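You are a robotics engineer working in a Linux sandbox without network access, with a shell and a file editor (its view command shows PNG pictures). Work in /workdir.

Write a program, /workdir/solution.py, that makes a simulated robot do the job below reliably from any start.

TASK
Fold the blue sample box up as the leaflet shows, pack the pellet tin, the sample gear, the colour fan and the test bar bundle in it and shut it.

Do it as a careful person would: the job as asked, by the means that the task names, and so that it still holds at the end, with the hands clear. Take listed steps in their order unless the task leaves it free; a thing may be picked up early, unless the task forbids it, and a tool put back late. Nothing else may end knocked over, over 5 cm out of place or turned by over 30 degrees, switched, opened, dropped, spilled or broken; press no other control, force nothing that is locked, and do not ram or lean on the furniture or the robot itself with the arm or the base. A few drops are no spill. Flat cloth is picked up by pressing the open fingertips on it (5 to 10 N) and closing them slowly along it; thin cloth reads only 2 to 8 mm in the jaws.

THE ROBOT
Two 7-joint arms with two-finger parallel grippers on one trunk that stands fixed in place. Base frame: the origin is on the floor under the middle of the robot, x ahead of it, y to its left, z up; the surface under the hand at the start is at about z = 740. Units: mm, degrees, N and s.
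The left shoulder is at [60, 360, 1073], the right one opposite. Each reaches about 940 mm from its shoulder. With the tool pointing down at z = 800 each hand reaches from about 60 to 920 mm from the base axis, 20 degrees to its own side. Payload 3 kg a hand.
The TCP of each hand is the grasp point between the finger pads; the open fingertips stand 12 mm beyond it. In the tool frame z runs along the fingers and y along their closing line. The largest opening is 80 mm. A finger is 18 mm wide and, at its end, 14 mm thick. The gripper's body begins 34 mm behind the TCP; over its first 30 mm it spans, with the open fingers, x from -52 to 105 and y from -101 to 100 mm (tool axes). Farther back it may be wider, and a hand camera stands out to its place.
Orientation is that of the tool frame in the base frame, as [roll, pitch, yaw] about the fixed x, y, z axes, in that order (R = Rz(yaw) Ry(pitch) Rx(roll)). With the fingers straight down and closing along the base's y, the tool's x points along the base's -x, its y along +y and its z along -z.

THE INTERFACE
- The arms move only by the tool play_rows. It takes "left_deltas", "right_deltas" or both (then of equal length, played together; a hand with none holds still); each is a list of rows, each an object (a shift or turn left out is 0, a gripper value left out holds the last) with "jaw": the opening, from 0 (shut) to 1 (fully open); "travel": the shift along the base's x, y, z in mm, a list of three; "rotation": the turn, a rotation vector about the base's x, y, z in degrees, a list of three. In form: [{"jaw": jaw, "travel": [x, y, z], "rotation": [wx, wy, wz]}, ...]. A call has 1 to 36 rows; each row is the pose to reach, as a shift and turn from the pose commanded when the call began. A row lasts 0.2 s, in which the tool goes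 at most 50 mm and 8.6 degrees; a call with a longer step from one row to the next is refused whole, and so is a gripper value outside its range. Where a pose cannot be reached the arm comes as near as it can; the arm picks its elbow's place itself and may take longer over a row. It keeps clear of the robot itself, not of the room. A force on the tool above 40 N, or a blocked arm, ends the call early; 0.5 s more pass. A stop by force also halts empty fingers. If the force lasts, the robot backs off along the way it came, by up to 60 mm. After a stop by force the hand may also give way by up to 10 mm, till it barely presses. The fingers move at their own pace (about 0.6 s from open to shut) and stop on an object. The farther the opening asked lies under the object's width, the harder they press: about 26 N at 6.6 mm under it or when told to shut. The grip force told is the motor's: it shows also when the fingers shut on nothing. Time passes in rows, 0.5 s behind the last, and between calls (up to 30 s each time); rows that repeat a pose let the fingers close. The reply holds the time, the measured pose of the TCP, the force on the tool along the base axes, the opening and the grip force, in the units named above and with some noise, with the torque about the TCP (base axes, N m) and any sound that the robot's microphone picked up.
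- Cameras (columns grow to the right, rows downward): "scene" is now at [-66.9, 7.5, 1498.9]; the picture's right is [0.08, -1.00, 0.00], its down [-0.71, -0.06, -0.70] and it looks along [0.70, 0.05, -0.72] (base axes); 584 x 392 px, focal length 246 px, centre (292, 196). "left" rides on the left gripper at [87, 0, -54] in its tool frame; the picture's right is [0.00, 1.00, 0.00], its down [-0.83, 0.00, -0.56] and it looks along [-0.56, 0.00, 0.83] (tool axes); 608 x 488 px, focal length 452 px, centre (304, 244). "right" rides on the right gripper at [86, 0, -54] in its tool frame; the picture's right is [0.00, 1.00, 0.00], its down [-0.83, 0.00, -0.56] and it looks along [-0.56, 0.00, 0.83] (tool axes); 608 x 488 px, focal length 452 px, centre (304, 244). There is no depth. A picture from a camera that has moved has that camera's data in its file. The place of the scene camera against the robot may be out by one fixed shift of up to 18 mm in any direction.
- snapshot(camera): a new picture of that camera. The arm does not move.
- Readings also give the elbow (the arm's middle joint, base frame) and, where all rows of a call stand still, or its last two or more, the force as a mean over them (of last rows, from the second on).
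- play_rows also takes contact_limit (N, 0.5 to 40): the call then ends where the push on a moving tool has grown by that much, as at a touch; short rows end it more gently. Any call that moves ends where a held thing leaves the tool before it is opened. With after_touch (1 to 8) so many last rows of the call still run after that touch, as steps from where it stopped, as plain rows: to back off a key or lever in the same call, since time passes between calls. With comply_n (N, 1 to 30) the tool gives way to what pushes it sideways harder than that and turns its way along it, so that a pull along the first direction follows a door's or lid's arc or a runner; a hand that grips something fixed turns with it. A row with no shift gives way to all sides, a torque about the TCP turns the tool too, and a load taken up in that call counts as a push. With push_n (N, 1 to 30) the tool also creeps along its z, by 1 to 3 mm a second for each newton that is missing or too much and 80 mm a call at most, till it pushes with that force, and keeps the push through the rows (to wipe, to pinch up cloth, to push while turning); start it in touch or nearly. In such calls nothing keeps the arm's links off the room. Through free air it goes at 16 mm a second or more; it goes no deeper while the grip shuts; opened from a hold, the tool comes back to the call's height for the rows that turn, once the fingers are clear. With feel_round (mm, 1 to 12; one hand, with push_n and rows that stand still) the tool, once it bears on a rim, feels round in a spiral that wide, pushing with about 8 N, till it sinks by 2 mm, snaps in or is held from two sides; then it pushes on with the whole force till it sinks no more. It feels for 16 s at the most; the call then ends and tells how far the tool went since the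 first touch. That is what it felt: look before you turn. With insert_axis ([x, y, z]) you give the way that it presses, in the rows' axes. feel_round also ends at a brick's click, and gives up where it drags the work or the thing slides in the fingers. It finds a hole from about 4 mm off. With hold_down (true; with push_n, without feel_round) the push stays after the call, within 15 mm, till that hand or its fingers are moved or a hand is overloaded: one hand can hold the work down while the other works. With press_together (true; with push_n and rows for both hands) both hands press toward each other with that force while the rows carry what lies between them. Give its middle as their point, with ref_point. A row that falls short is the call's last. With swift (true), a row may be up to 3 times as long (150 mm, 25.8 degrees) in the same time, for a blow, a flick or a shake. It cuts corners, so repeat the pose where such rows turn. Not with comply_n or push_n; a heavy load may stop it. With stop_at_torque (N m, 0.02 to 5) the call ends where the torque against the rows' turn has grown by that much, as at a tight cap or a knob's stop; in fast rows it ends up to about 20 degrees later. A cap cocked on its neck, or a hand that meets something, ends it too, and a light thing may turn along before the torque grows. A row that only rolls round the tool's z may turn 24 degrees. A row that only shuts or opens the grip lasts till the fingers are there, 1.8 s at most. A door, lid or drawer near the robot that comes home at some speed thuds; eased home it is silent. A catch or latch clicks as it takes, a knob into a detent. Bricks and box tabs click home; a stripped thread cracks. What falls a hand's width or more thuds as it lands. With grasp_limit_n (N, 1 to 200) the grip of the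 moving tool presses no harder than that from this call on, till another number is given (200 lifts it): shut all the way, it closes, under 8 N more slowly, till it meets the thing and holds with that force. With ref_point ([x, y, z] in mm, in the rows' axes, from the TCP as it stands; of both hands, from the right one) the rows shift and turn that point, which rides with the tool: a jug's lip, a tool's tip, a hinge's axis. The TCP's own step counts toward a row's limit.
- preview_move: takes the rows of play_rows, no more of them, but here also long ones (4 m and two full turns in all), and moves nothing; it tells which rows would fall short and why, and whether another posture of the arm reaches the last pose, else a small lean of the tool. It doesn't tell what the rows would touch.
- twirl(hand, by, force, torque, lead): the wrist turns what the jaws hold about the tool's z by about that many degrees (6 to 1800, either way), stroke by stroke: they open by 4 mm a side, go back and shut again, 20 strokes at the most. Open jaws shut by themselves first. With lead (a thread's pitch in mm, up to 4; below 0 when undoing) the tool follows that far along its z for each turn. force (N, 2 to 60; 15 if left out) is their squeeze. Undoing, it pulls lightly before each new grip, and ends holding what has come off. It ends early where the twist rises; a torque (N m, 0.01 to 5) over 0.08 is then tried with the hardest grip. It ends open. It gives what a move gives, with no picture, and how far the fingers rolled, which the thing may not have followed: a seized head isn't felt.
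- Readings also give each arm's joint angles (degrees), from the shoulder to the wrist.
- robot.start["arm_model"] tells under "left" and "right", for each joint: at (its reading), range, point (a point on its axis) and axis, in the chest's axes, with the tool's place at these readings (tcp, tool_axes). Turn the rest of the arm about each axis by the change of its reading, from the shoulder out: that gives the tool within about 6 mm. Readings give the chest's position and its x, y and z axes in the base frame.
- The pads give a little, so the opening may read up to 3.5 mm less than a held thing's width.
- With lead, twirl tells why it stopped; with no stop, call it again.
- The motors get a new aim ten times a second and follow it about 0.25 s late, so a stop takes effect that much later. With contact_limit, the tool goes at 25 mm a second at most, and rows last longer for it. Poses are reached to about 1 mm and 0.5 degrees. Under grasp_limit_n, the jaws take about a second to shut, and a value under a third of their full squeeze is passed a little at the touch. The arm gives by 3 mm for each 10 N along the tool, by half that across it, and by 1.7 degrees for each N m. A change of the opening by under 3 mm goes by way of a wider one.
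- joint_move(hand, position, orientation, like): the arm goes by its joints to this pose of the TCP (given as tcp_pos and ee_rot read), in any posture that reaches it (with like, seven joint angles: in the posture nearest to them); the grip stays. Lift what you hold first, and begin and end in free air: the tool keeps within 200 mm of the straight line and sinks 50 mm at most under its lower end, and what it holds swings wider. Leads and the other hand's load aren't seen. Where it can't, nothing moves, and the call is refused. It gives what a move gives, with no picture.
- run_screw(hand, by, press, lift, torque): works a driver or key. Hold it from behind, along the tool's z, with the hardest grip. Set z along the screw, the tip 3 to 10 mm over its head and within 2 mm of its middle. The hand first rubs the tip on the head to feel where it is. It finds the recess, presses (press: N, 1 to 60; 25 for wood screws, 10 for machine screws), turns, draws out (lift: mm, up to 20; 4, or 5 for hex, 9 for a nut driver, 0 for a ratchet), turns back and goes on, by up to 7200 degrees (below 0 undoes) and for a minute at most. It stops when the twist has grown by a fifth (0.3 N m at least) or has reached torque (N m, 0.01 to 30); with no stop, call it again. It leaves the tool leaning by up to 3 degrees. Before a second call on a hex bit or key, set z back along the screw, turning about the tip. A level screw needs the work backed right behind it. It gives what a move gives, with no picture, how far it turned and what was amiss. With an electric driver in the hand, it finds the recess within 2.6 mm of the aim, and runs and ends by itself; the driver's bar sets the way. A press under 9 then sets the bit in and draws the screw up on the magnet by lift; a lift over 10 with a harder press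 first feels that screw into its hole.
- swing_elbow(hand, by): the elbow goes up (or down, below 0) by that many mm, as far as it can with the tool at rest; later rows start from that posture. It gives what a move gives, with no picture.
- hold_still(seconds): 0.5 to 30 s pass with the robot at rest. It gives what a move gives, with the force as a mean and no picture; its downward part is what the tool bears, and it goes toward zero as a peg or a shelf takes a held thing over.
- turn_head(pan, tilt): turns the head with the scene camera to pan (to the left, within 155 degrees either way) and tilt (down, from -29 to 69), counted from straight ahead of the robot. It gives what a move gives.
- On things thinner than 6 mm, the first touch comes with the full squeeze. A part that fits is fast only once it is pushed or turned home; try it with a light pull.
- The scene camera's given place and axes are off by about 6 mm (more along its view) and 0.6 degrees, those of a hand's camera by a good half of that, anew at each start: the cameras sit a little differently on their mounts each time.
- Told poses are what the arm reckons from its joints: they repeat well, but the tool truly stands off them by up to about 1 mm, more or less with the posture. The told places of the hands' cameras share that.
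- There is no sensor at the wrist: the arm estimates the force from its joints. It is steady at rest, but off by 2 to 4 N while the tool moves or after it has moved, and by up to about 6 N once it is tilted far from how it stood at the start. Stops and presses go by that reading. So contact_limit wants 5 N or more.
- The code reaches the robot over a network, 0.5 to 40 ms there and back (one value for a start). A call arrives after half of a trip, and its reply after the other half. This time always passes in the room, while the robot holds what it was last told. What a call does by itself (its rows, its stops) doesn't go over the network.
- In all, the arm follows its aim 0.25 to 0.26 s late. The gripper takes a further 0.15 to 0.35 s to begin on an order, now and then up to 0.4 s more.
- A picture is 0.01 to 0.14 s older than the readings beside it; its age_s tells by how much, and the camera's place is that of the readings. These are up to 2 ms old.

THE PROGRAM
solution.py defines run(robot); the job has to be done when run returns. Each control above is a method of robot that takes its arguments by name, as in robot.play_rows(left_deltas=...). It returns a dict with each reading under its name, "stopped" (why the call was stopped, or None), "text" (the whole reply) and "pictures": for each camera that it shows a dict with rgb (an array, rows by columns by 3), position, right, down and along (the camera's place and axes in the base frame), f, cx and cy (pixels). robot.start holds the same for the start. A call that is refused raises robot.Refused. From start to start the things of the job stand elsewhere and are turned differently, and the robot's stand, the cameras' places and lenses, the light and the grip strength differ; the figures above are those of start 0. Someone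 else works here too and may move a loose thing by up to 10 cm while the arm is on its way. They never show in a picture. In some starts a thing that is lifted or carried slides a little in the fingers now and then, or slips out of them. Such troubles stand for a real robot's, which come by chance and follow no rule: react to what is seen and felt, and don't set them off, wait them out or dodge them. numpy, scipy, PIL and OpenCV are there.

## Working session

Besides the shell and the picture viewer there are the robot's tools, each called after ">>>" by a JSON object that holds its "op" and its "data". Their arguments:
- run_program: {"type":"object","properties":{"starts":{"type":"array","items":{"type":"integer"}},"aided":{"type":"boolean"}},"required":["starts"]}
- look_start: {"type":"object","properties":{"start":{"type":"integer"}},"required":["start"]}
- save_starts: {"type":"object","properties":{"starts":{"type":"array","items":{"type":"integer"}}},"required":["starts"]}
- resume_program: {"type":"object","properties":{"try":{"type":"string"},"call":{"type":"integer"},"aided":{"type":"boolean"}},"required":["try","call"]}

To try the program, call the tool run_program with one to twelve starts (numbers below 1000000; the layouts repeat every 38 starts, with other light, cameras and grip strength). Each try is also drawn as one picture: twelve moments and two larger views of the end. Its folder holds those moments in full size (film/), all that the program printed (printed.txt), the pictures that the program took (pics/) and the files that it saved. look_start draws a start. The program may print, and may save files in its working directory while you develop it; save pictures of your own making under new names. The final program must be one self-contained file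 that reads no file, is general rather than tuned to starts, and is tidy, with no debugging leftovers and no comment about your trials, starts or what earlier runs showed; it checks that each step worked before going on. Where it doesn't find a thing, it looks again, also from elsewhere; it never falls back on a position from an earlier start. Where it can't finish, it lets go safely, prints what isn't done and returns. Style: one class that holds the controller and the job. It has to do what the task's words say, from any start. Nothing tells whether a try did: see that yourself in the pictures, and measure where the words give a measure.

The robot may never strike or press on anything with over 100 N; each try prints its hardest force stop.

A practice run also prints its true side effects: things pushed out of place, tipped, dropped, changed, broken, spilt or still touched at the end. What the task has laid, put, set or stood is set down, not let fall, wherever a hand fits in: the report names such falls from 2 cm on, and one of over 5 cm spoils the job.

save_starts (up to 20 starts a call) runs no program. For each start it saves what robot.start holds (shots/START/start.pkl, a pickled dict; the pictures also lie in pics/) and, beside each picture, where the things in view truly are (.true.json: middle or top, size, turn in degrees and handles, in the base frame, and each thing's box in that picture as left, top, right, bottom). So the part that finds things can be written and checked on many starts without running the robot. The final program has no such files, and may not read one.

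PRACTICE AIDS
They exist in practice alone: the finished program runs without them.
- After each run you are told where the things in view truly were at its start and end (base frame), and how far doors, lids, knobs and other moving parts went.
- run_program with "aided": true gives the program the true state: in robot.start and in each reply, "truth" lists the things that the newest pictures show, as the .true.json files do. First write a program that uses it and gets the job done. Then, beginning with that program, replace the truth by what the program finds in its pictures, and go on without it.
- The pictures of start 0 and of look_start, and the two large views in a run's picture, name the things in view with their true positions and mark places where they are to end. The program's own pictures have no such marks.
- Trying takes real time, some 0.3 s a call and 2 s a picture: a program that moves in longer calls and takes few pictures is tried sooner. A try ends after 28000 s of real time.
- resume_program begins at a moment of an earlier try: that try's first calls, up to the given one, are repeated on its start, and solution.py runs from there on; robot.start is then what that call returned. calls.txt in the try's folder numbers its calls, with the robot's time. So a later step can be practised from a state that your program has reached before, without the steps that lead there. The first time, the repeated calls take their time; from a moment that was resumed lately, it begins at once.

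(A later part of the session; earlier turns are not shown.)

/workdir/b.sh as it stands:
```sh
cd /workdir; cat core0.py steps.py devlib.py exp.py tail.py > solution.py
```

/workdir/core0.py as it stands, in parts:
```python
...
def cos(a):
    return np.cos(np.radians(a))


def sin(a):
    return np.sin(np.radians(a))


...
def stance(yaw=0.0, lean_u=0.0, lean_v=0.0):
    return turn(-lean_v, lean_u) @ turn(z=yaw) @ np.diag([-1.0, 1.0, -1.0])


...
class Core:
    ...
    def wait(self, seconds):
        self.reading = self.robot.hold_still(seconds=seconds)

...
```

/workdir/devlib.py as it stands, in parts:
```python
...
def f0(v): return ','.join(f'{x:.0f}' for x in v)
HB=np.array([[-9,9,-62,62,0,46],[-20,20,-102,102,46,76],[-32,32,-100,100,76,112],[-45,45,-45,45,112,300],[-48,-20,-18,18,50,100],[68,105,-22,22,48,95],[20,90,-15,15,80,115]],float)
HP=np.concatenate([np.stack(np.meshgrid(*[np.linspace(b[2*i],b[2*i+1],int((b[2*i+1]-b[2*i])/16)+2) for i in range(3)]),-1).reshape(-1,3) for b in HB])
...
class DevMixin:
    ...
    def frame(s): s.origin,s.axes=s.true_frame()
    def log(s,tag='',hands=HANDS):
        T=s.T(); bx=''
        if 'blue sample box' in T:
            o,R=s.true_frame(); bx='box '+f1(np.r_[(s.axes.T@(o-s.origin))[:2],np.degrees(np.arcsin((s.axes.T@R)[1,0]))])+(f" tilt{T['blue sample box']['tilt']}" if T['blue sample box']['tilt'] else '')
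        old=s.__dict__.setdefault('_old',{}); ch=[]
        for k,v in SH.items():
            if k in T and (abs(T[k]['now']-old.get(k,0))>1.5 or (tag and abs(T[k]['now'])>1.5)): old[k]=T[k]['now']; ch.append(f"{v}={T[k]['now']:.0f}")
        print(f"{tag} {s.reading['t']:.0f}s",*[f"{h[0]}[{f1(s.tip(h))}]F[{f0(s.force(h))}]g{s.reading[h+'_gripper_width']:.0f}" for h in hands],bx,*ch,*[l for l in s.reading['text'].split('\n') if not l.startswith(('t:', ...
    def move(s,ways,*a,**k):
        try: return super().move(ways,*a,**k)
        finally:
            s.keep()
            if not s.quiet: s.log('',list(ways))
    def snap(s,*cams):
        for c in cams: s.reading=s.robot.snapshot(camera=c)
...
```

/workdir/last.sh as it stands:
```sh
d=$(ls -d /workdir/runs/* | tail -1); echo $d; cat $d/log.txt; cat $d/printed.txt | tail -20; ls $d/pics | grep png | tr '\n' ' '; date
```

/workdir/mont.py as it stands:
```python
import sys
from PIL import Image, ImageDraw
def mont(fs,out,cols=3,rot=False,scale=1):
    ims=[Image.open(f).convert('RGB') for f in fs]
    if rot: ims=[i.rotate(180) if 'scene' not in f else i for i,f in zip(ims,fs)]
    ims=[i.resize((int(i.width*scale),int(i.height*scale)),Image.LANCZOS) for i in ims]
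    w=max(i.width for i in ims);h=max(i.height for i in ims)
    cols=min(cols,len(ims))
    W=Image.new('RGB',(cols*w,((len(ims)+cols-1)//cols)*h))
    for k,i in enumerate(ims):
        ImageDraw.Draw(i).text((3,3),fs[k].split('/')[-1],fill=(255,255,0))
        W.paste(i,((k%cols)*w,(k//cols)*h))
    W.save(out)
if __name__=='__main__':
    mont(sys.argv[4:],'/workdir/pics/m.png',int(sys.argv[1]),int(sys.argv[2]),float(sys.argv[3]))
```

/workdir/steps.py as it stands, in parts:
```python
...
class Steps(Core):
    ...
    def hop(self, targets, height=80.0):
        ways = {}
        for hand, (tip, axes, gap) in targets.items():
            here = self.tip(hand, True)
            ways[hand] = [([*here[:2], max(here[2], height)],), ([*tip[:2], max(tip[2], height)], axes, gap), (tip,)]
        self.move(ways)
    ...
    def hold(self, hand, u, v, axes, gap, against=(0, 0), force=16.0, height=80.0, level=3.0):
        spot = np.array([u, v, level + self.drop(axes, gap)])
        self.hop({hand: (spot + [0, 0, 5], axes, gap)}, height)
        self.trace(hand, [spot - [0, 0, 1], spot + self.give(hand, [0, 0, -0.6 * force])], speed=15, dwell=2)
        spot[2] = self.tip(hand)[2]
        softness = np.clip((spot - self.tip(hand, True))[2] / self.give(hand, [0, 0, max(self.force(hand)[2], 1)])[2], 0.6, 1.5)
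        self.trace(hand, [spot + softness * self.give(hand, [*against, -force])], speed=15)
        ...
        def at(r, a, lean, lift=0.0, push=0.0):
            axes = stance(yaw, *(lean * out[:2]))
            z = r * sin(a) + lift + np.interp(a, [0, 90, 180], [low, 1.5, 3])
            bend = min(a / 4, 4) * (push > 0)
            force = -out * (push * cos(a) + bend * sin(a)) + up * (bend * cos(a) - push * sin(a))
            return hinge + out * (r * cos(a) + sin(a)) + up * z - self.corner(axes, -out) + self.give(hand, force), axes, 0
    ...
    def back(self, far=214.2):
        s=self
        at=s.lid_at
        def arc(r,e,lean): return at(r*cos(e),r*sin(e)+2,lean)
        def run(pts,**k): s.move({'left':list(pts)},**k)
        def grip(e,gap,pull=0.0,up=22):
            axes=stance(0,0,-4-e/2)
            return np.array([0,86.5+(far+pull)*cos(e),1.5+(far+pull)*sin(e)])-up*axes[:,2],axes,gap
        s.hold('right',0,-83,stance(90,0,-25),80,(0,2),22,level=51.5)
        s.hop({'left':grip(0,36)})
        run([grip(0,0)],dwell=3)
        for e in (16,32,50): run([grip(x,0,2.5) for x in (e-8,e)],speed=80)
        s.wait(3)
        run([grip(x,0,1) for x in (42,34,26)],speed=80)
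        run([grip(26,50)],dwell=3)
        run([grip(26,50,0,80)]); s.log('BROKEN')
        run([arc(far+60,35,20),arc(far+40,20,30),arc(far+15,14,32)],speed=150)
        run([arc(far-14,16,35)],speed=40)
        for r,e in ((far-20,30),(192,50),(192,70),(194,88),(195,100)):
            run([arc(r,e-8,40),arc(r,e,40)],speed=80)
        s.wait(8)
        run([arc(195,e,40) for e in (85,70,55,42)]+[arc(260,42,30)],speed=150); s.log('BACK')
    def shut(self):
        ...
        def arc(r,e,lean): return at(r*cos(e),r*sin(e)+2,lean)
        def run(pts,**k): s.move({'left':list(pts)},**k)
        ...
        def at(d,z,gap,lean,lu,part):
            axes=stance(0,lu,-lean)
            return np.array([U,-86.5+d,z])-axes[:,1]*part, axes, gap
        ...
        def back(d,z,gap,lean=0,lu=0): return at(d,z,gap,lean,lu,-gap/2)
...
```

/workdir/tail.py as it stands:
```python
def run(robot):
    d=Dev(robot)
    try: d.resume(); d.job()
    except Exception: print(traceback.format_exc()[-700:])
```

```bash
cd /workdir && ./last.sh
```

```text
/workdir/runs/037_start12
state from /workdir/runs/035_start12/state.pkl 264.7
 268s r[0.2,-83.8,80.6]F[-1,-1,2]g80 box -0.2,-0.1,0.1 LS=89 RS=89 LBE=80 FW=90 WT=83 IW=96 FL=98 LW=93
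 270s l[-0.4,199.9,249.6]F[-3,-1,0]g0 box -0.2,-0.1,0.1
 271s r[-0.3,-82.9,60.5]F[-0,-0,2]g80 box 0.0,0.0,-0.0 LFE=90 RFE=90 RBE=81
 273s r[-0.3,-83.6,55.3]F[-2,-0,16]g80 box -0.0,0.0,-0.0
 274s r[-0.3,-84.1,55.2]F[-0,0,20]g80 box -0.0,0.0,-0.0 tilt1
 277s l[-0.5,298.8,22.6]F[-1,-1,-1]g36 box -0.1,0.1,0.1 tilt1 RW=95
 279s l[-0.5,299.0,22.7]F[-2,-2,-1]g3 box -0.1,0.1,0.1 tilt1 FL=94
 280s l[-0.1,290.3,82.0]F[-1,0,-1]g3 box -0.1,0.1,0.0 tilt3 LID=5 FL=87
 282s l[-0.4,263.4,136.2]F[-1,2,-1]g3 box -0.1,0.2,0.2 tilt3 LID=14 FL=77
 283s l[-0.3,215.6,187.0]F[-2,2,-2]g3 box -0.1,0.2,0.2 tilt4 LID=29 FL=64
 289s l[-0.4,273.7,116.5]F[-1,-0,-1]g3 box -0.0,0.1,0.1 tilt2 LID=15 FL=78
 291s l[-0.3,272.8,116.1]F[-3,0,-2]g50 box -0.1,0.2,0.1 LID=9
 292s l[-0.4,256.3,172.0]F[-2,-1,-1]g50 box -0.1,0.1,0.1
BROKEN 292s l[-0.4,256.3,172.0]F[-2,-1,-1]g50 r[-0.1,-83.6,55.2]F[2,-1,18]g80 box -0.1,0.1,0.1 LS=89 RS=89 LFE=90 RFE=90 FW=90 WT=83 IW=96 LID=9 FL=79 RW=95
 296s l[-0.9,316.0,52.4]F[-1,-0,2]g0 box -0.1,0.1,0.1
 297s l[0.0,287.4,52.4]F[-2,2,3]g0 box 0.1,0.0,-0.0 LID=12 FL=130
 299s l[-0.5,261.7,93.3]F[-2,1,-0]g0 box 0.0,0.0,0.0 FL=112
 300s l[-0.1,216.7,143.4]F[-1,-1,0]g0 box 0.0,0.1,-0.0 FL=98
 302s l[-0.0,159.1,176.7]F[-2,-0,0]g0 box 0.0,0.1,-0.0
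 303s l[-0.2,100.1,190.7]F[-2,-1,2]g0 box 0.0,0.0,-0.0 BW=6
 304s l[-0.6,59.5,188.3]F[-2,3,2]g0 box 0.0,0.0,-0.0
 316s l[0.1,286.7,171.4]F[-1,0,0]g0 box 0.0,0.1,0.0
BACK 316s l[0.1,286.7,171.4]F[-1,0,0]g0 r[-0.3,-84.6,54.8]F[-0,-1,20]g80 box 0.0,0.1,0.0 LS=89 RS=89 LFE=90 RFE=90 FW=90 WT=83 IW=96 LID=11 FL=98 RW=95
 320s l[0.6,81.1,141.4]F[-2,1,1]g0 box 0.0,-0.0,0.0
 322s l[0.7,62.0,137.9]F[-1,0,1]g0 box 0.0,-0.0,0.0
 323s l[0.2,38.9,131.4]F[-3,1,0]g0 box 0.0,-0.0,0.0
 325s l[0.8,17.5,117.3]F[-2,-0,1]g0 box 0.0,-0.0,0.0
 326s l[0.3,7.5,106.9]F[-2,1,0]g0 box 0.0,-0.0,0.0
 327s l[0.2,-2.0,94.3]F[-1,-0,-1]g0 box 0.0,-0.0,0.0
 328s l[0.1,-7.3,84.8]F[-1,1,-1]g0 box 0.0,-0.0,0.0
 329s l[-0.2,-12.7,75.4]F[-1,-1,-0]g0 box 0.0,-0.0,0.0
 330s l[-0.1,-16.1,66.2]F[-3,-0,0]g0 box 0.0,-0.0,0.0
!!handgap 10
 331s l[0.7,-19.9,56.4]F[-3,1,2]g0 box 0.0,-0.0,0.0
!!handgap 8
 332s l[0.4,-19.9,51.4]F[-2,1,2]g0 box 0.0,-0.0,0.0
SHUT 342s l[0.4,-19.8,51.4]F[-2,1,2]g0 r[-0.3,-84.7,54.7]F[-1,-2,17]g80 box 0.0,-0.0,0.0 LS=89 RS=89 LFE=90 RFE=90 LBE=81 RBE=81 FW=90 WT=83 IW=96 BW=6
!!handgap 14
 345s l[0.7,-19.9,117.6]F[-2,1,-2]g0 box 0.0,-0.0,0.0
FREE 348s l[0.6,-19.9,117.5]F[-2,1,-2]g0 r[-0.3,-84.7,54.7]F[-1,-1,17]g80 box 0.0,-0.0,0.0 LS=89 RS=89 LFE=90 RFE=90 LBE=81 RBE=81 FW=90 WT=83 IW=96 BW=6
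163_left.png 164_scene.png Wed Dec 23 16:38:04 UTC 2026
```

```bash
cd /workdir
python3 - <<'E'
s=open('steps.py').read()
a=s.index("            axes=stance(0,0,-4-e/2)"); b=s.index("        for r,e in ((far-20,30)")
s=s[:a]+'''            axes=stance(0,0,-6-0.9*e)
            return np.array([0,86.5+(far+pull)*cos(e),1.5+(far+pull)*sin(e)])-up*axes[:,2],axes,gap
        s.hold('right',-91.5,-15,stance(0,-15),80,(0,0),22,level=51)
        s.hop({'left':grip(0,36)})
        run([grip(0,0)],dwell=3)
        for e in (15,30,45): run([grip(x,0,3) for x in (e-7.5,e)],speed=80)
        s.wait(5)
        run([grip(x,0,1) for x in (37,30,23)],speed=80)
        run([grip(23,50)],dwell=3)
        run([grip(23,50,0,80)]); s.log('BROKEN')
        s.hop({'right':([0,-80,100],stance(90,0,-25),80)})
        s.hold('right',0,-77,stance(90,0,-25),80,(0,4),22,level=54)
        run([arc(far+60,35,20),arc(far+40,20,22),at(far+15,14,22)],speed=150); s.snap('left')
        run([at(far-24,14,22),at(far-28,45,32)],speed=40)
'''+s[b:]
s=s.replace("for r,e in ((far-20,30),(192,50),(192,70),(194,88),(195,100)):","for r,e in ((190,30),(190,50),(192,70),(194,88),(195,100)):")
open('steps.py','w').write(s)
E
cat > exp.py <<'E'
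class Dev(DevMixin,Steps):
    def job(s):
        s.hop({'right':([-91,-60,100],stance(0,-15),80)})
        s.hop({'left':([0,200,250],stance(-90,0,0),0)}); s.snap('left','scene')
        s.frame()
        s.back(); s.shut()
E
./b.sh
```

```text
(no output)
```

>>> {"op": "resume_program", "data": {"try": "035_start12", "call": 123, "aided": true}}

```text
start 12: the program ran to its end; ended at 336 s after 35 calls; force stops 1, the hardest at 42 N; side effects: sb box roll is still touched; sb box lid is still touched; sb box flap is still touched; picture: runs/038_start12/film.png
truly, at the start (base frame, mm): blue sample box middle [558.0, 20.0, 741.0], turned 7.0 degrees; pellet tin middle [603.0, -330.0, 749.0], turned -19.0 degrees; blue sample box inside top [558.0, 22.0, 743.0], turned 7.0 degrees; sample gear middle [857.0, -206.0, 748.0], turned -154.0 degrees; colour fan middle [733.0, 462.0, 748.0], turned 65.0 degrees; test bar bundle middle [495.0, 426.0, 748.0], turned -66.0 degrees; blue sample box left lid wing middle [425.0, 228.0, 741.0], turned to 0.0 degrees (shut 90.0, open 0.0); blue sample box left front ear middle [456.0, -105.0, 741.0], turned to -0.0 degrees (shut 90.0, open 0.0); blue sample box inner wall middle [579.0, -148.0, 741.0], turned to -0.0 degrees (shut 90.0, open 0.0); blue sample box lid middle [532.0, 238.0, 741.0], turned to 0.0 degrees (shut 90.0, open 0.0); blue sample box lid flap middle [520.0, 340.0, 741.0], turned to 0.0 degrees (shut 90.0, open 0.0); blue sample box wall top middle [575.0, -120.0, 741.0], turned to -0.0 degrees (shut 90.0, open 0.0); blue sample box front wall middle [572.0, -91.0, 741.0], turned to -0.0 degrees (shut 90.0, open 0.0); blue sample box left back ear middle [429.0, 117.0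, 741.0], turned to 0.0 degrees (shut 90.0, open 0.0); blue sample box back wall middle [545.0, 132.0, 741.0], turned to -0.0 degrees (shut 90.0, open 0.0); blue sample box right lid wing middle [637.0, 254.0, 741.0], turned to 0.0 degrees (shut 90.0, open 0.0)
truly, at the end (base frame, mm): blue sample box middle [561.0, 16.0, 742.0], turned 9.0 degrees; pellet tin middle [603.0, -330.0, 749.0], turned -19.0 degrees; colour fan middle [733.0, 462.0, 748.0], turned 65.0 degrees; test bar bundle middle [495.0, 426.0, 748.0], turned -66.0 degrees; blue sample box wall top middle [575.0, -66.0, 793.0], turned to 82.6 degrees (shut 90.0, open 0.0); blue sample box lid middle [557.0, 44.0, 851.0], turned to 44.3 degrees (shut 90.0, open 0.0); blue sample box inner wall middle [574.0, -63.0, 768.0], turned to 96.5 degrees (shut 90.0, open 0.0); blue sample box front wall middle [576.0, -70.0, 767.0], turned to 89.9 degrees (shut 90.0, open 0.0); blue sample box lid flap middle [568.0, -27.0, 893.0], turned to 91.9 degrees (shut 90.0, open 0.0); blue sample box right lid wing middle [644.0, 42.0, 839.0], turned to 94.9 degrees (shut 90.0, open 0.0); blue sample box left lid wing middle [475.0, 14.0, 839.0], turned to 93.0 degrees (shut 90.0, open 0.0); blue sample box back wall middle [547.0, 101.0, 767.0], turned to 90.5 degrees (shut 90.0, open 0.0); blue sample box right side middle [652.0, 31.0, 767.0], turned to 88.8 degrees (shut 90.0, open 0.0); blue sample box right back ear middle [611.0, 108.0, 768.0], turned to 90.0 degrees (shut 90.0, open 0.0); blue sample box left side middle [471.0, 1.0, 767.0], turned to 88.8 degrees (shut 90.0, open 0.0); blue sample box left back ear middle [485.0, 88.0, 768.0], turned to 90.0 degrees (shut 90.0, open 0.0)
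truly, parts that move: blue sample box left lid wing turns from 90 (shut) to 0 (open) degrees: 0 at the start, 0 to 93.1 on the way, 93 at the end; blue sample box left front ear turns from 90 (shut) to 0 (open) degrees: -0 at the start, -0 to 90 on the way, 89.9 at the end; blue sample box inner wall turns from 90 (shut) to 0 (open) degrees: -0 at the start, -0 to 96.5 on the way, 96.5 at the end; blue sample box lid turns from 90 (shut) to 0 (open) degrees: 0 at the start, -0.2 to 44.8 on the way, 44.3 at the end; blue sample box lid flap turns from 90 (shut) to 0 (open) degrees: 0 at the start, 0 to 98.3 on the way, 91.9 at the end; blue sample box wall top turns from 90 (shut) to 0 (open) degrees: -0 at the start, -0 to 82.9 on the way, 82.6 at the end; blue sample box front wall turns from 90 (shut) to 0 (open) degrees: -0 at the start, -0 to 89.9 on the way, 89.9 at the end; blue sample box left back ear turns from 90 (shut) to 0 (open) degrees: 0 at the start, 0 to 90.1 on the way, 90 at the end
```

```bash
cd /workdir && ./last.sh
```

```text
/workdir/runs/038_start12
state from /workdir/runs/035_start12/state.pkl 264.7
 268s r[-90.9,-60.4,101.0]F[0,-2,-1]g80 box -0.5,-0.1,0.1 LS=89 RS=89 LBE=80 WT=83 IW=96 FL=98 LW=93 RW=95
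 271s l[-0.8,200.0,249.4]F[-2,-0,1]g0 box -0.5,-0.1,0.1
 272s r[-91.9,-15.3,58.5]F[1,-1,1]g80 box 0.0,0.0,0.0 LFE=90 RFE=90 RBE=81 FW=90
 274s r[-91.6,-15.3,53.1]F[1,-1,12]g80 box 0.3,-0.0,-0.2
 275s r[-92.5,-15.2,52.8]F[1,-2,23]g80 box -0.0,-0.0,-0.3 tilt1
 278s l[-0.1,297.9,23.0]F[-2,-1,0]g36 box -0.4,0.0,-0.1 tilt1
 280s l[-0.4,298.2,23.1]F[-2,1,0]g3 box -0.3,0.0,-0.1 tilt1 FL=96
 282s l[-1.6,287.0,78.2]F[-3,-4,-3]g3 box -0.4,0.1,-0.0 tilt1 LID=6 FL=92
 283s l[-1.3,261.3,127.5]F[-4,-3,-3]g3 box -0.3,0.1,-0.0 tilt1 LID=10 FL=89
 284s l[-1.2,222.5,168.0]F[-5,-5,-9]g3 box 0.0,0.1,-0.1 tilt2 LID=22 FL=85
 292s l[0.1,274.8,104.7]F[-0,-2,-1]g3 box 0.4,0.0,-0.3 tilt1 LID=8 FL=92
 294s l[0.1,274.1,104.4]F[-1,-0,-1]g50 box 0.3,0.0,-0.3 tilt2 LID=4
 294s l[0.0,247.9,156.5]F[-2,1,0]g50 box 0.5,0.0,-0.3 tilt2
BROKEN 294s l[0.0,247.9,156.5]F[-2,1,0]g50 r[-92.6,-14.0,52.6]F[-1,1,21]g80 box 0.5,0.0,-0.3 tilt2 LS=89 LFE=90 LBE=81 FW=90 WT=83 IW=96 LID=4 FL=92 LW=93 RW=95
 298s r[0.3,-80.8,101.0]F[-1,-2,2]g80 box -1.2,-0.6,0.1
 299s r[-0.4,-77.4,63.1]F[-1,-0,2]g80 box -1.2,-0.6,0.1
 301s r[-0.3,-77.6,58.4]F[-1,0,16]g80 box -1.2,-0.6,0.1
 302s r[-0.3,-77.4,58.3]F[-2,-2,22]g80 box -1.2,-0.6,0.1
 306s l[0.2,324.2,10.9]F[-2,-0,2]g0 box -1.2,-0.6,0.1
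 308s l[-0.4,280.4,39.9]F[-0,1,0]g0 box -1.4,-0.6,-0.0 BW=15 LID=6 FL=98
 310s l[0.1,258.4,91.2]F[-1,-0,1]g0 box -1.5,-0.6,0.0 tilt1 BW=23 LID=11
 311s l[-0.1,215.7,141.6]F[-2,1,0]g0 box -1.6,-0.7,0.1 tilt3 BW=26 LID=25
 313s l[-0.6,159.1,176.5]F[-4,0,-1]g0 box -1.7,-0.6,0.0 tilt2 LBE=85 RBE=85 BW=44 LID=32
 314s l[-0.5,100.1,189.8]F[-2,-0,0]g0 box -1.7,-0.4,0.3 tilt2 LBE=87 RBE=87 BW=63
 316s l[0.2,59.8,188.4]F[-2,-0,2]g0 box -1.7,-0.4,0.3 tilt2 BW=76
 327s l[-0.7,287.4,171.8]F[-1,-1,-1]g0 box -2.0,-0.3,0.3 LBE=84 RBE=84 BW=35 LID=12
BACK 327s l[-0.7,287.4,171.8]F[-1,-1,-1]g0 r[-0.6,-77.2,58.2]F[-2,-2,22]g80 box -2.0,-0.3,0.3 LS=89 RS=89 LBE=84 RBE=84 BW=35 LID=12 FL=98 LW=93 RW=95
 331s l[-0.7,81.4,142.2]F[-3,1,2]g0 box -2.2,-0.2,0.2 LBE=89 RBE=89 BW=79 LID=25
 332s l[-0.3,62.5,138.5]F[-2,1,2]g0 box -2.3,-0.2,0.2 BW=87
 334s l[-0.5,39.5,131.5]F[-1,3,2]g0 box -2.1,-0.2,0.2 tilt1 BW=90 LID=34
 335s l[0.8,22.7,121.9]F[-6,15,13]g0 box -1.4,-0.7,-0.1 tilt2 LID=45
 336s l[5.0,19.4,120.1]F[-1,9,21]g1 box 2.1,-8.5,-0.2 FL=92 stopped in row 3 (left hand): the force on the tool passed its limit at 42 N (the readings are from after the stop); the commanded pose is now the measured one
ne 235, in run
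    def run(pts,**k): s.move({'left':list(pts)},**k)
                      ~~~~~~^^^^^^^^^^^^^^^^^^^^^^^^
  File "solution.py", line 334, in move
    try: return super().move(ways,*a,**k)
                ~~~~~~~~~~~~^^^^^^^^^^^^^
  File "solution.py", line 75, in move
    self.play(rows, **options)
    ~~~~~~~~~^^^^^^^^^^^^^^^^^
  File "solution.py", line 309, in play
    return super().play(rows,**k)
           ~~~~~~~~~~~~^^^^^^^^^^
  File "solution.py", line 92, in play
    raise Trouble(stopped)
<run_path>.Trouble: stopped in row 3 (left hand): the force on the tool passed its limit at 42 N (the readings are from after the stop); the commanded pose is now the measured one

163_left.png 164_scene.png 184_left.png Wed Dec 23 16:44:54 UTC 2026
```

```bash
cd /workdir
sed -i 's/\[-48,-20,-18,18,50,100\]/[-52,-20,-18,18,50,100]/' devlib.py
cat > exp.py <<'E'
class Dev(DevMixin,Steps):
    def job(s):
        s.frame()
        s.hold('right',0,-85,stance(90,0,-35),80,(0,4),18,level=52.5)
        s.shut()
E
./b.sh; grep -n " 32[0-9]\.[0-9] s" runs/038_start12/calls.txt
```

```text
152:152 324.1 s hold_still
153:153 326.9 s play_rows
```

>>> {"op": "resume_program", "data": {"try": "038_start12", "call": 153, "aided": true}}

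```text
start 12: the program ran to its end; ended at 363 s after 17 calls; force stops 0; side effects: sb box front is still touched; sb box roll is still touched; sb box lid is still touched; picture: runs/039_start12/film.png
truly, at the start (base frame, mm): blue sample box middle [558.0, 20.0, 741.0], turned 7.0 degrees; pellet tin middle [603.0, -330.0, 749.0], turned -19.0 degrees; blue sample box inside top [558.0, 22.0, 743.0], turned 7.0 degrees; sample gear middle [857.0, -206.0, 748.0], turned -154.0 degrees; colour fan middle [733.0, 462.0, 748.0], turned 65.0 degrees; test bar bundle middle [495.0, 426.0, 748.0], turned -66.0 degrees; blue sample box left lid wing middle [425.0, 228.0, 741.0], turned to 0.0 degrees (shut 90.0, open 0.0); blue sample box left front ear middle [456.0, -105.0, 741.0], turned to -0.0 degrees (shut 90.0, open 0.0); blue sample box inner wall middle [579.0, -148.0, 741.0], turned to -0.0 degrees (shut 90.0, open 0.0); blue sample box lid middle [532.0, 238.0, 741.0], turned to 0.0 degrees (shut 90.0, open 0.0); blue sample box lid flap middle [520.0, 340.0, 741.0], turned to 0.0 degrees (shut 90.0, open 0.0); blue sample box wall top middle [575.0, -120.0, 741.0], turned to -0.0 degrees (shut 90.0, open 0.0); blue sample box front wall middle [572.0, -91.0, 741.0], turned to -0.0 degrees (shut 90.0, open 0.0); blue sample box left back ear middle [429.0, 117.0, 741.0], turned to 0.0 degrees (shut 90.0, open 0.0); blue sample box back wall middle [545.0, 132.0, 741.0], turned to -0.0 degrees (shut 90.0, open 0.0); blue sample box right lid wing middle [637.0, 254.0, 741.0], turned to 0.0 degrees (shut 90.0, open 0.0)
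truly, at the end (base frame, mm): blue sample box middle [556.0, 24.0, 741.0], turned 10.0 degrees; pellet tin middle [603.0, -330.0, 749.0], turned -19.0 degrees; colour fan middle [733.0, 462.0, 748.0], turned 65.0 degrees; test bar bundle middle [495.0, 426.0, 748.0], turned -66.0 degrees; blue sample box wall top middle [570.0, -58.0, 793.0], turned to 82.6 degrees (shut 90.0, open 0.0); blue sample box front wall middle [571.0, -62.0, 767.0], turned to 90.0 degrees (shut 90.0, open 0.0); blue sample box inner wall middle [570.0, -55.0, 768.0], turned to 96.5 degrees (shut 90.0, open 0.0); blue sample box lid flap middle [566.0, -34.0, 850.0], turned to 97.7 degrees (shut 90.0, open 0.0); blue sample box lid middle [553.0, 43.0, 831.0], turned to 67.3 degrees (shut 90.0, open 0.0); blue sample box right lid wing middle [639.0, 46.0, 816.0], turned to 94.8 degrees (shut 90.0, open 0.0); blue sample box left lid wing middle [470.0, 17.0, 815.0], turned to 93.0 degrees (shut 90.0, open 0.0); blue sample box left side middle [466.0, 8.0, 767.0], turned to 89.5 degrees (shut 90.0, open 0.0); blue sample box back wall middle [541.0, 112.0, 767.0], turned to 84.1 degrees (shut 90.0, open 0.0); blue sample box left back ear middle [480.0, 95.0, 767.0], turned to 89.2 degrees (shut 90.0, open 0.0); leaflet middle [912.0, 139.0, 873.0], turned -93.0 degrees
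truly, parts that move: blue sample box left lid wing turns from 90 (shut) to 0 (open) degrees: 0 at the start, 0 to 93.1 on the way, 93 at the end; blue sample box left front ear turns from 90 (shut) to 0 (open) degrees: -0 at the start, -0 to -0 on the way, -0 at the end; blue sample box inner wall turns from 90 (shut) to 0 (open) degrees: -0 at the start, -0 to 96.5 on the way, 96.5 at the end; blue sample box lid turns from 90 (shut) to 0 (open) degrees: 0 at the start, -0.2 to 92 on the way, 67.3 at the end; blue sample box lid flap turns from 90 (shut) to 0 (open) degrees: 0 at the start, 0 to 98.3 on the way, 97.7 at the end; blue sample box wall top turns from 90 (shut) to 0 (open) degrees: -0 at the start, -0 to 82.9 on the way, 82.6 at the end; blue sample box front wall turns from 90 (shut) to 0 (open) degrees: -0 at the start, -0 to 90 on the way, 90 at the end; blue sample box left back ear turns from 90 (shut) to 0 (open) degrees: 0 at the start, 0 to 90 on the way, 89.2 at the end
```

```bash
cd /workdir && ./last.sh
```

```text
/workdir/runs/039_start12
state from /workdir/runs/038_start12/state.pkl 326.9
 328s r[-0.0,-85.0,62.9]F[-1,-1,1]g80 box -0.5,0.2,0.0 LS=89 RS=89 LBE=84 WT=83 IW=96 BW=35 LID=12 FL=98 LW=93 RW=95
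 330s r[-1.1,-86.5,54.0]F[-1,-2,4]g80 box -0.5,0.2,0.0
 331s r[-1.1,-86.3,53.8]F[-3,-4,16]g80 box -0.5,0.2,0.0
 335s l[-0.2,81.5,141.8]F[-1,1,1]g0 box -0.4,0.2,0.1 LBE=89 BW=79 LID=25
 336s l[-0.2,62.9,138.6]F[-2,2,1]g0 box -0.4,0.1,0.0 BW=87
 338s l[0.2,39.3,131.7]F[-2,3,2]g0 box -0.3,0.1,-0.1 tilt1 BW=90 LID=34
 339s l[0.3,18.1,117.7]F[-1,2,1]g0 box -0.3,0.1,-0.0 tilt1 LID=49
 340s l[0.3,7.3,106.7]F[-3,0,3]g0 box -0.4,0.1,-0.0 LID=58
 342s l[-0.0,-0.7,95.1]F[-2,0,3]g0 box -0.3,0.1,-0.0 LID=65
 343s l[0.0,-7.7,85.2]F[-4,-0,2]g0 box -0.3,0.1,-0.1 LID=72
 344s l[0.1,-12.2,75.5]F[-2,1,1]g0 box -0.3,0.1,-0.0 LID=78
 345s l[0.2,-16.7,66.7]F[-1,0,0]g0 box -0.3,0.1,-0.0 LID=83
!!handgap 14
 346s l[0.4,-18.8,56.7]F[-1,2,1]g0 box -0.3,0.1,-0.0 LID=89
!!handgap 14
 346s l[-0.0,-19.7,52.0]F[-0,2,4]g0 box -0.3,0.1,0.0 LID=92
SHUT 357s l[-0.0,-19.7,52.0]F[0,2,4]g0 r[-0.9,-86.0,53.5]F[-1,-3,15]g80 box -0.3,0.1,0.0 LS=90 RS=90 LBE=90 WT=83 IW=96 BW=90 LID=92 FL=98 LW=93 RW=95
 360s l[-0.3,-20.0,117.7]F[-3,-0,2]g0 box -0.3,0.9,-0.0 BW=84 LID=67
FREE 363s l[-0.1,-20.0,117.6]F[-3,-0,2]g0 r[-0.9,-86.0,53.4]F[-2,-2,16]g80 box -0.3,0.9,-0.0 LS=90 RS=90 LBE=89 WT=83 IW=96 BW=84 LID=67 FL=98 LW=93 RW=95
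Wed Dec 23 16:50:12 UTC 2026ls: cannot access '/workdir/runs/039_start12/pics': No such file or directory
```

```bash
cd /workdir
cat > exp.py <<'E'
class Dev(DevMixin,Steps):
    def job(s):
        s.frame()
        s.hold('right',0,-85,stance(90,0,-35),80,(0,4),18,level=50)
        at=s.lid_at
        def arc(r,e,lean): return at(r*cos(e),r*sin(e)+2,lean)
        def run(pts,**k): s.move({'left':list(pts)},**k)
        def grip(lean,gap,up=22):
            axes=stance(0,0,-lean)
            return np.array([0,239.5,150])-up*axes[:,2],axes,gap
        run([([0,280,260],),grip(52,60,90),grip(52,60)])
        run([grip(52,0)],dwell=3)
        run([grip(29,0)],dwell=10); run([grip(45,0)]); run([grip(45,50)],dwell=3); run([grip(45,50,90),([0,290,260],),arc(260,42,30)])
        s.log('UNFOLDED')
        run([arc(200,42,45),arc(185,55,45),arc(165,70,45),arc(150,85,40),arc(145,95,35)],speed=80)
        def lid(a,L,back=0): return at(back-L*sin(a)+1.5*cos(a),52.7+L*cos(a)+1.5*sin(a)+max(0,17.4*sin(a-75)),max(15,55-a))
        for p in ((20,96),(35,99),(50,102),(58,102,2),(66,102,8),(72,102,10),(78,102,10),(84,106,6),(90,112,0),(93,116,0)):
            run([lid(*p)],speed=30)
        s.wait(10); s.log('SHUT')
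        run([at(-115,150,15)],speed=30); s.wait(3); s.log('FREE')
E
./b.sh
```

```text
(no output)
```

>>> {"op": "resume_program", "data": {"try": "038_start12", "call": 153, "aided": true}}

```text
start 12: the program ran to its end; ended at 382 s after 23 calls; force stops 0; side effects: sb box front is still touched; sb box roll is still touched; sb box lid is still touched; picture: runs/040_start12/film.png
truly, at the start (base frame, mm): blue sample box middle [558.0, 20.0, 741.0], turned 7.0 degrees; pellet tin middle [603.0, -330.0, 749.0], turned -19.0 degrees; blue sample box inside top [558.0, 22.0, 743.0], turned 7.0 degrees; sample gear middle [857.0, -206.0, 748.0], turned -154.0 degrees; colour fan middle [733.0, 462.0, 748.0], turned 65.0 degrees; test bar bundle middle [495.0, 426.0, 748.0], turned -66.0 degrees; blue sample box left lid wing middle [425.0, 228.0, 741.0], turned to 0.0 degrees (shut 90.0, open 0.0); blue sample box left front ear middle [456.0, -105.0, 741.0], turned to -0.0 degrees (shut 90.0, open 0.0); blue sample box inner wall middle [579.0, -148.0, 741.0], turned to -0.0 degrees (shut 90.0, open 0.0); blue sample box lid middle [532.0, 238.0, 741.0], turned to 0.0 degrees (shut 90.0, open 0.0); blue sample box lid flap middle [520.0, 340.0, 741.0], turned to 0.0 degrees (shut 90.0, open 0.0); blue sample box wall top middle [575.0, -120.0, 741.0], turned to -0.0 degrees (shut 90.0, open 0.0); blue sample box front wall middle [572.0, -91.0, 741.0], turned to -0.0 degrees (shut 90.0, open 0.0); blue sample box left back ear middle [429.0, 117.0, 741.0], turned to 0.0 degrees (shut 90.0, open 0.0); blue sample box back wall middle [545.0, 132.0, 741.0], turned to -0.0 degrees (shut 90.0, open 0.0); blue sample box right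 lid wing middle [637.0, 254.0, 741.0], turned to 0.0 degrees (shut 90.0, open 0.0)
truly, at the end (base frame, mm): blue sample box middle [557.0, 23.0, 741.0], turned 9.0 degrees; pellet tin middle [603.0, -330.0, 749.0], turned -19.0 degrees; colour fan middle [733.0, 462.0, 748.0], turned 65.0 degrees; test bar bundle middle [495.0, 426.0, 748.0], turned -66.0 degrees; blue sample box wall top middle [570.0, -59.0, 793.0], turned to 82.0 degrees (shut 90.0, open 0.0); blue sample box lid flap middle [561.0, -1.0, 866.0], turned to 96.8 degrees (shut 90.0, open 0.0); blue sample box front wall middle [571.0, -62.0, 767.0], turned to 90.3 degrees (shut 90.0, open 0.0); blue sample box inner wall middle [570.0, -55.0, 768.0], turned to 97.2 degrees (shut 90.0, open 0.0); blue sample box lid middle [549.0, 73.0, 834.0], turned to 85.9 degrees (shut 90.0, open 0.0); blue sample box right lid wing middle [634.0, 72.0, 821.0], turned to 100.1 degrees (shut 90.0, open 0.0); blue sample box left lid wing middle [469.0, 45.0, 821.0], turned to 99.3 degrees (shut 90.0, open 0.0); blue sample box right side middle [648.0, 38.0, 767.0], turned to 88.8 degrees (shut 90.0, open 0.0); blue sample box left side middle [466.0, 8.0, 767.0], turned to 88.8 degrees (shut 90.0, open 0.0); blue sample box back wall middle [541.0, 122.0, 763.0], turned to 56.2 degrees (shut 90.0, open 0.0); leaflet middle [912.0, 139.0, 873.0], turned -93.0 degrees
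truly, parts that move: blue sample box left lid wing turns from 90 (shut) to 0 (open) degrees: 0 at the start, 0 to 136.5 on the way, 99.3 at the end; blue sample box left front ear turns from 90 (shut) to 0 (open) degrees: -0 at the start, -0 to -0 on the way, -0 at the end; blue sample box inner wall turns from 90 (shut) to 0 (open) degrees: -0 at the start, -0 to 97.2 on the way, 97.2 at the end; blue sample box lid turns from 90 (shut) to 0 (open) degrees: 0 at the start, 0 to 108.7 on the way, 85.9 at the end; blue sample box lid flap turns from 90 (shut) to 0 (open) degrees: 0 at the start, 0 to 98.1 on the way, 96.8 at the end; blue sample box wall top turns from 90 (shut) to 0 (open) degrees: -0 at the start, -0 to 82.7 on the way, 82 at the end; blue sample box front wall turns from 90 (shut) to 0 (open) degrees: -0 at the start, -0 to 90.3 on the way, 90.3 at the end; blue sample box left back ear turns from 90 (shut) to 0 (open) degrees: 0 at the start, 0 to 167.6 on the way, 167.6 at the end
```

```bash
cd /workdir && ./last.sh
```

```text
/workdir/runs/040_start12
state from /workdir/runs/038_start12/state.pkl 326.9
 328s r[-0.1,-85.5,60.5]F[-1,-2,2]g80 box -0.4,0.1,0.0 LS=89 RS=89 LBE=84 RBE=84 FW=90 WT=83 IW=96 LID=12 FL=98 LW=93 RW=95
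 330s r[-0.5,-86.2,54.0]F[-1,-2,10]g80 box -0.5,0.1,0.0
 331s r[-0.5,-86.2,53.8]F[-3,-4,19]g80 box -0.4,0.1,0.1
 336s l[-0.3,221.9,163.0]F[-3,0,-2]g60 box -0.4,0.2,0.1 BW=34
 338s l[-0.7,222.2,163.8]F[-2,-0,-1]g2 box -0.4,0.2,0.1 FL=96
 341s l[0.1,229.3,169.4]F[-3,2,1]g2 box -0.1,0.1,-0.1 LID=14 FL=73
 342s l[-0.2,224.5,165.2]F[-1,1,-1]g3 box -0.1,0.2,-0.1 BW=33 FL=88
 344s l[-0.4,224.4,165.7]F[-3,-0,-2]g50 box -0.1,0.9,-0.1 LID=12
 349s l[0.3,287.8,171.4]F[-2,-0,0]g0 box -0.1,0.9,-0.1
UNFOLDED 349s l[0.3,287.8,171.4]F[-2,-0,0]g0 r[-0.2,-86.2,53.5]F[-1,-4,15]g80 box -0.1,0.9,-0.1 LS=89 RS=89 LBE=84 RBE=84 FW=90 WT=83 IW=96 LID=12 FL=88 LW=93 RW=95
 352s l[0.6,81.4,142.8]F[-1,3,5]g0 box 0.1,0.1,-0.2 RBE=100 BW=39 LID=76 FL=97
 354s l[1.0,62.6,139.7]F[-2,2,4]g0 box 0.1,-0.0,-0.3 RBE=140 BW=48 LW=96 RW=97
 355s l[0.2,39.2,131.8]F[-3,2,3]g0 box 0.0,0.1,-0.2 RBE=154 BW=57 LW=103 RW=105
 357s l[0.6,18.2,117.1]F[-3,2,2]g0 box 0.1,0.1,-0.2 RBE=163 BW=63 LID=82
 358s l[0.4,11.3,105.4]F[-3,1,2]g0 box -0.1,0.1,-0.1 RBE=166 LID=89
 359s l[0.2,10.4,93.5]F[-3,1,3]g0 box -0.0,0.7,-0.2 RBE=168 BW=58 LID=98 LW=102
 360s l[0.3,8.6,83.5]F[-3,0,2]g0 box 0.1,0.7,-0.2 RBE=171 LID=104 RW=103
 361s l[0.2,5.6,74.6]F[-2,-1,4]g0 box 0.2,0.7,-0.2 LID=109 LW=104
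 362s l[0.7,-2.6,67.1]F[-3,3,6]g0 box 0.0,0.7,-0.1 BW=62 LW=114 RW=114
 363s l[1.3,-13.7,61.9]F[-4,9,14]g0 box 0.1,-0.0,-0.3 BW=70 LID=105 LW=128 RW=128
!!handgap 13
 364s l[1.9,-15.4,60.6]F[-8,16,23]g0 box 0.2,-0.2,-0.4 LW=133 RW=134
SHUT 375s l[2.1,-20.9,59.4]F[-3,3,15]g0 r[-0.2,-87.5,53.5]F[0,-5,15]g80 box 0.6,-0.3,-0.5 LS=89 RS=89 RBE=172 FW=90 WT=82 IW=97 BW=77 LID=101 FL=97 LW=136 RW=137
!!handgap 14
 379s l[0.1,-20.1,147.0]F[-3,-1,0]g0 box 0.4,-0.2,-0.5 LBE=168 RBE=167 LID=86 LW=99 RW=100
FREE 382s l[0.1,-20.1,147.0]F[-4,-1,1]g0 r[-0.3,-86.8,53.2]F[-0,-4,17]g80 box 0.4,-0.2,-0.5 LS=89 RS=89 LBE=168 RBE=167 FW=90 WT=82 IW=97 LID=86 FL=97 LW=99 RW=100
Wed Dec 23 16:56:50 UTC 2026ls: cannot access '/workdir/runs/040_start12/pics': No such file or directory
```

```bash
cd /workdir && python3 - <<'E'
s=open('exp.py').read()
s=s.replace("run([arc(200,42,45),arc(185,55,45)","run([arc(270,26,40),arc(165,26,45),arc(160,55,45)").replace("arc(165,70,45),arc(150,85,40)","arc(155,70,45),arc(150,85,40)")
s=s.replace("grip(29,0)","grip(27,0)")
open('exp.py','w').write(s)
E
./b.sh
```

```text
(no output)
```

>>> {"op": "resume_program", "data": {"try": "038_start12", "call": 153, "aided": true}}

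```text
start 12: the program ran to its end; ended at 365 s after 19 calls; force stops 1, the hardest at 52 N; side effects: sb box front is still touched; sb box roll is still touched; sb box lid is still touched; picture: runs/041_start12/film.png
truly, at the start (base frame, mm): blue sample box middle [558.0, 20.0, 741.0], turned 7.0 degrees; pellet tin middle [603.0, -330.0, 749.0], turned -19.0 degrees; blue sample box inside top [558.0, 22.0, 743.0], turned 7.0 degrees; sample gear middle [857.0, -206.0, 748.0], turned -154.0 degrees; colour fan middle [733.0, 462.0, 748.0], turned 65.0 degrees; test bar bundle middle [495.0, 426.0, 748.0], turned -66.0 degrees; blue sample box left lid wing middle [425.0, 228.0, 741.0], turned to 0.0 degrees (shut 90.0, open 0.0); blue sample box left front ear middle [456.0, -105.0, 741.0], turned to -0.0 degrees (shut 90.0, open 0.0); blue sample box inner wall middle [579.0, -148.0, 741.0], turned to -0.0 degrees (shut 90.0, open 0.0); blue sample box lid middle [532.0, 238.0, 741.0], turned to 0.0 degrees (shut 90.0, open 0.0); blue sample box lid flap middle [520.0, 340.0, 741.0], turned to 0.0 degrees (shut 90.0, open 0.0); blue sample box wall top middle [575.0, -120.0, 741.0], turned to -0.0 degrees (shut 90.0, open 0.0); blue sample box front wall middle [572.0, -91.0, 741.0], turned to -0.0 degrees (shut 90.0, open 0.0); blue sample box left back ear middle [429.0, 117.0, 741.0], turned to 0.0 degrees (shut 90.0, open 0.0); blue sample box back wall middle [545.0, 132.0, 741.0], turned to -0.0 degrees (shut 90.0, open 0.0); blue sample box right lid wing middle [637.0, 254.0, 741.0], turned to 0.0 degrees (shut 90.0, open 0.0)
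truly, at the end (base frame, mm): blue sample box middle [559.0, 18.0, 741.0], turned 9.0 degrees; pellet tin middle [603.0, -330.0, 749.0], turned -19.0 degrees; colour fan middle [733.0, 462.0, 748.0], turned 65.0 degrees; test bar bundle middle [495.0, 426.0, 748.0], turned -66.0 degrees; blue sample box wall top middle [572.0, -64.0, 793.0], turned to 84.0 degrees (shut 90.0, open 0.0); blue sample box lid middle [558.0, 25.0, 811.0], turned to 76.2 degrees (shut 90.0, open 0.0); blue sample box lid flap middle [571.0, -55.0, 809.0], turned to 98.4 degrees (shut 90.0, open 0.0); blue sample box front wall middle [573.0, -67.0, 767.0], turned to 90.5 degrees (shut 90.0, open 0.0); blue sample box left lid wing middle [474.0, 3.0, 793.0], turned to 93.0 degrees (shut 90.0, open 0.0); blue sample box left side middle [468.0, 3.0, 767.0], turned to 88.9 degrees (shut 90.0, open 0.0); leaflet middle [912.0, 139.0, 873.0], turned -93.0 degrees
truly, parts that move: blue sample box left lid wing turns from 90 (shut) to 0 (open) degrees: 0 at the start, 0 to 93.1 on the way, 93 at the end; blue sample box left front ear turns from 90 (shut) to 0 (open) degrees: -0 at the start, -0 to -0 on the way, -0 at the end; blue sample box inner wall turns from 90 (shut) to 0 (open) degrees: -0 at the start, -0 to 96.5 on the way, 95.1 at the end; blue sample box lid turns from 90 (shut) to 0 (open) degrees: 0 at the start, 0 to 76.2 on the way, 76.2 at the end; blue sample box lid flap turns from 90 (shut) to 0 (open) degrees: 0 at the start, 0 to 98.4 on the way, 98.4 at the end; blue sample box wall top turns from 90 (shut) to 0 (open) degrees: -0 at the start, -0 to 84 on the way, 84 at the end; blue sample box front wall turns from 90 (shut) to 0 (open) degrees: -0 at the start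, -0 to 90.5 on the way, 90.5 at the end; blue sample box left back ear turns from 90 (shut) to 0 (open) degrees: 0 at the start, 0 to 90 on the way, 90 at the end
```

```bash
cd /workdir && ./last.sh | tail -19
```

```text
 364s l[2.3,2.4,76.0]F[-10,19,24]g0 box 1.2,-2.4,-0.8 RBE=100 FL=97
 365s l[2.8,-1.9,74.1]F[-2,0,2]g3 box 1.5,-5.3,-0.4 RBE=90 LID=76 stopped in row 2 (left hand): the force on the tool passed its limit at 52 N (the readings are from after the stop); the commanded pose is now the measured one
ne 365, in run
    def run(pts,**k): s.move({'left':list(pts)},**k)
                      ~~~~~~^^^^^^^^^^^^^^^^^^^^^^^^
  File "solution.py", line 334, in move
    try: return super().move(ways,*a,**k)
                ~~~~~~~~~~~~^^^^^^^^^^^^^
  File "solution.py", line 75, in move
    self.play(rows, **options)
    ~~~~~~~~~^^^^^^^^^^^^^^^^^
  File "solution.py", line 309, in play
    return super().play(rows,**k)
           ~~~~~~~~~~~~^^^^^^^^^^
  File "solution.py", line 92, in play
    raise Trouble(stopped)
<run_path>.Trouble: stopped in row 2 (left hand): the force on the tool passed its limit at 52 N (the readings are from after the stop); the commanded pose is now the measured one

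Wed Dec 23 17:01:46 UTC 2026ls: cannot access '/workdir/runs/041_start12/pics': No such file or directory
```

```bash
cd /workdir && sed -n 5,20p runs/041_start12/log.txt | cut -c1-170; python3 mont.py 3 0 0.75 runs/041_start12/film/1[01]*.png; ls runs/041_start12/film
```

```text
 336s l[-0.4,222.4,163.4]F[-3,-1,-2]g60 box -0.6,0.1,0.0 BW=34
 338s l[-0.3,222.6,163.3]F[-2,-1,-1]g2 box -0.6,0.2,-0.0 FL=95
 341s l[-0.0,229.9,170.1]F[-3,2,1]g2 box -0.6,0.1,-0.0 LID=14 FL=70
 342s l[-0.3,224.0,165.6]F[-2,1,-0]g2 box -0.8,0.2,-0.0 BW=33 FL=88
 344s l[-0.3,223.6,165.7]F[-3,-0,-2]g50 box -0.7,0.2,0.0 LID=12
 348s l[0.2,287.6,171.3]F[-2,-1,2]g0 box -0.8,0.2,-0.0
UNFOLDED 348s l[0.2,287.6,171.3]F[-2,-1,2]g0 r[-0.3,-86.4,53.5]F[-1,-5,15]g80 box -0.8,0.2,-0.0 LS=89 RS=89 LBE=84 RBE=84 FW=90 WT=83 IW=96 LID=12 FL=88 LW=93 RW=95
 354s l[-0.2,81.4,141.6]F[-1,1,0]g0 box -0.9,0.2,-0.0 RBE=89 BW=80 LID=24
 356s l[0.1,62.2,138.2]F[-4,2,1]g0 box -0.8,0.2,-0.1 BW=87
 357s l[0.2,40.0,131.9]F[-2,3,2]g0 box -1.0,0.2,-0.0 tilt1 BW=90 LID=34
 359s l[0.6,18.8,117.7]F[0,3,1]g0 box -0.8,0.9,-0.1 LBE=90 LID=49
 360s l[-0.1,10.9,105.8]F[-3,1,4]g0 box -0.9,0.9,-0.1 LID=57
 361s l[0.0,10.4,93.8]F[-1,-1,2]g0 box -0.9,0.9,-0.0 LID=63
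 362s l[0.3,8.1,83.7]F[-2,-1,3]g0 box -0.9,0.9,-0.0 LID=70
 363s l[-0.1,6.0,76.0]F[-2,0,7]g0 box -0.9,0.9,-0.0 LID=74 FL=95
 364s l[2.3,2.4,76.0]F[-10,19,24]g0 box 1.2,-2.4,-0.8 RBE=100 FL=97
00_324s.png
01_324s.png
02_342s.png
03_342s.png
04_342s.png
05_342s.png
06_361s.png
07_361s.png
08_361s.png
09_361s.png
10_365s.png
11_365s.png
```

```bash
cd /workdir && python3 -c "
from PIL import Image
i=Image.open('runs/041_start12/film.png'); i.crop((0,600,1280,1000)).save('pics/m.png')"
```

```text
(no output)
```

View /workdir/pics/m.png

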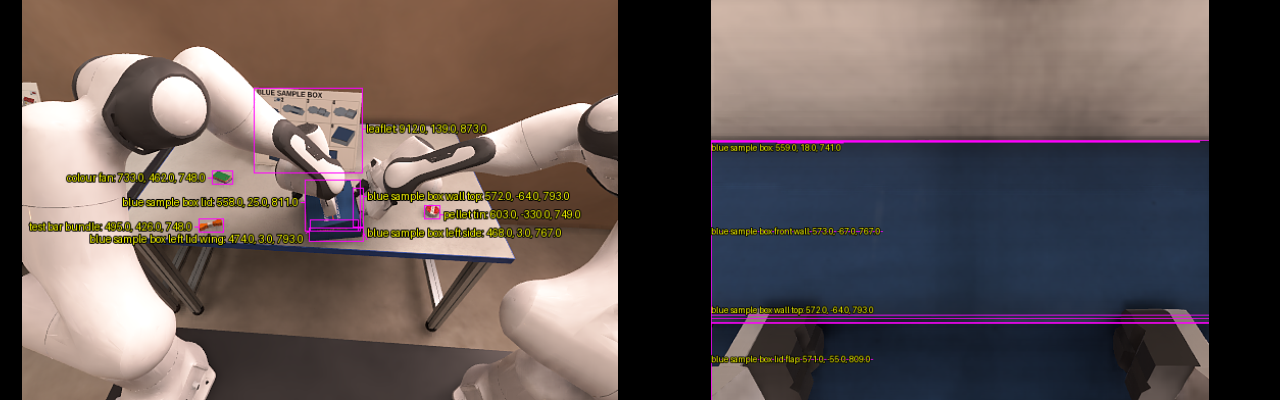

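```bash
cd /workdir && grep -n " 348\.[0-9] s" runs/041_start12/calls.txt; cat > exp.py <<'E'
class Dev(DevMixin,Steps):
    def job(s):
        s.frame()
        s.hold('right',0,-80,stance(90,0,-42),80,(0,3),15,level=53.5)
        at=s.lid_at
        def arc(r,e,lean): return at(r*cos(e),r*sin(e)+2,lean)
        def run(pts,**k): s.move({'left':list(pts)},**k)
        run([arc(270,26,40),arc(165,26,45),arc(160,55,45),arc(155,70,45),arc(150,85,40),arc(145,95,35)],speed=80)
        def lid(a,L,back=0): return at(back-L*sin(a)+1.5*cos(a),52.7+L*cos(a)+1.5*sin(a)+max(0,17.4*sin(a-75)),max(15,55-a))
        run([lid(*p) for p in ((20,96),(35,99),(50,102),(58,104))],speed=40)
        for p in ((66,106),(72,108),(76,109),(79,110)):
            run([lid(*p)],speed=20)
        s.move({'right':[([0,-83,64],),([0,-130,80],)]})
        for p in ((84,112),(90,114),(93,115)):
            run([lid(*p)],speed=20)
        s.wait(10); s.log('SHUT')
        run([at(-115,150,15)],speed=30); s.wait(3); s.log('FREE')
E
./b.sh
```

```text
162:162 348.5 s play_rows
```

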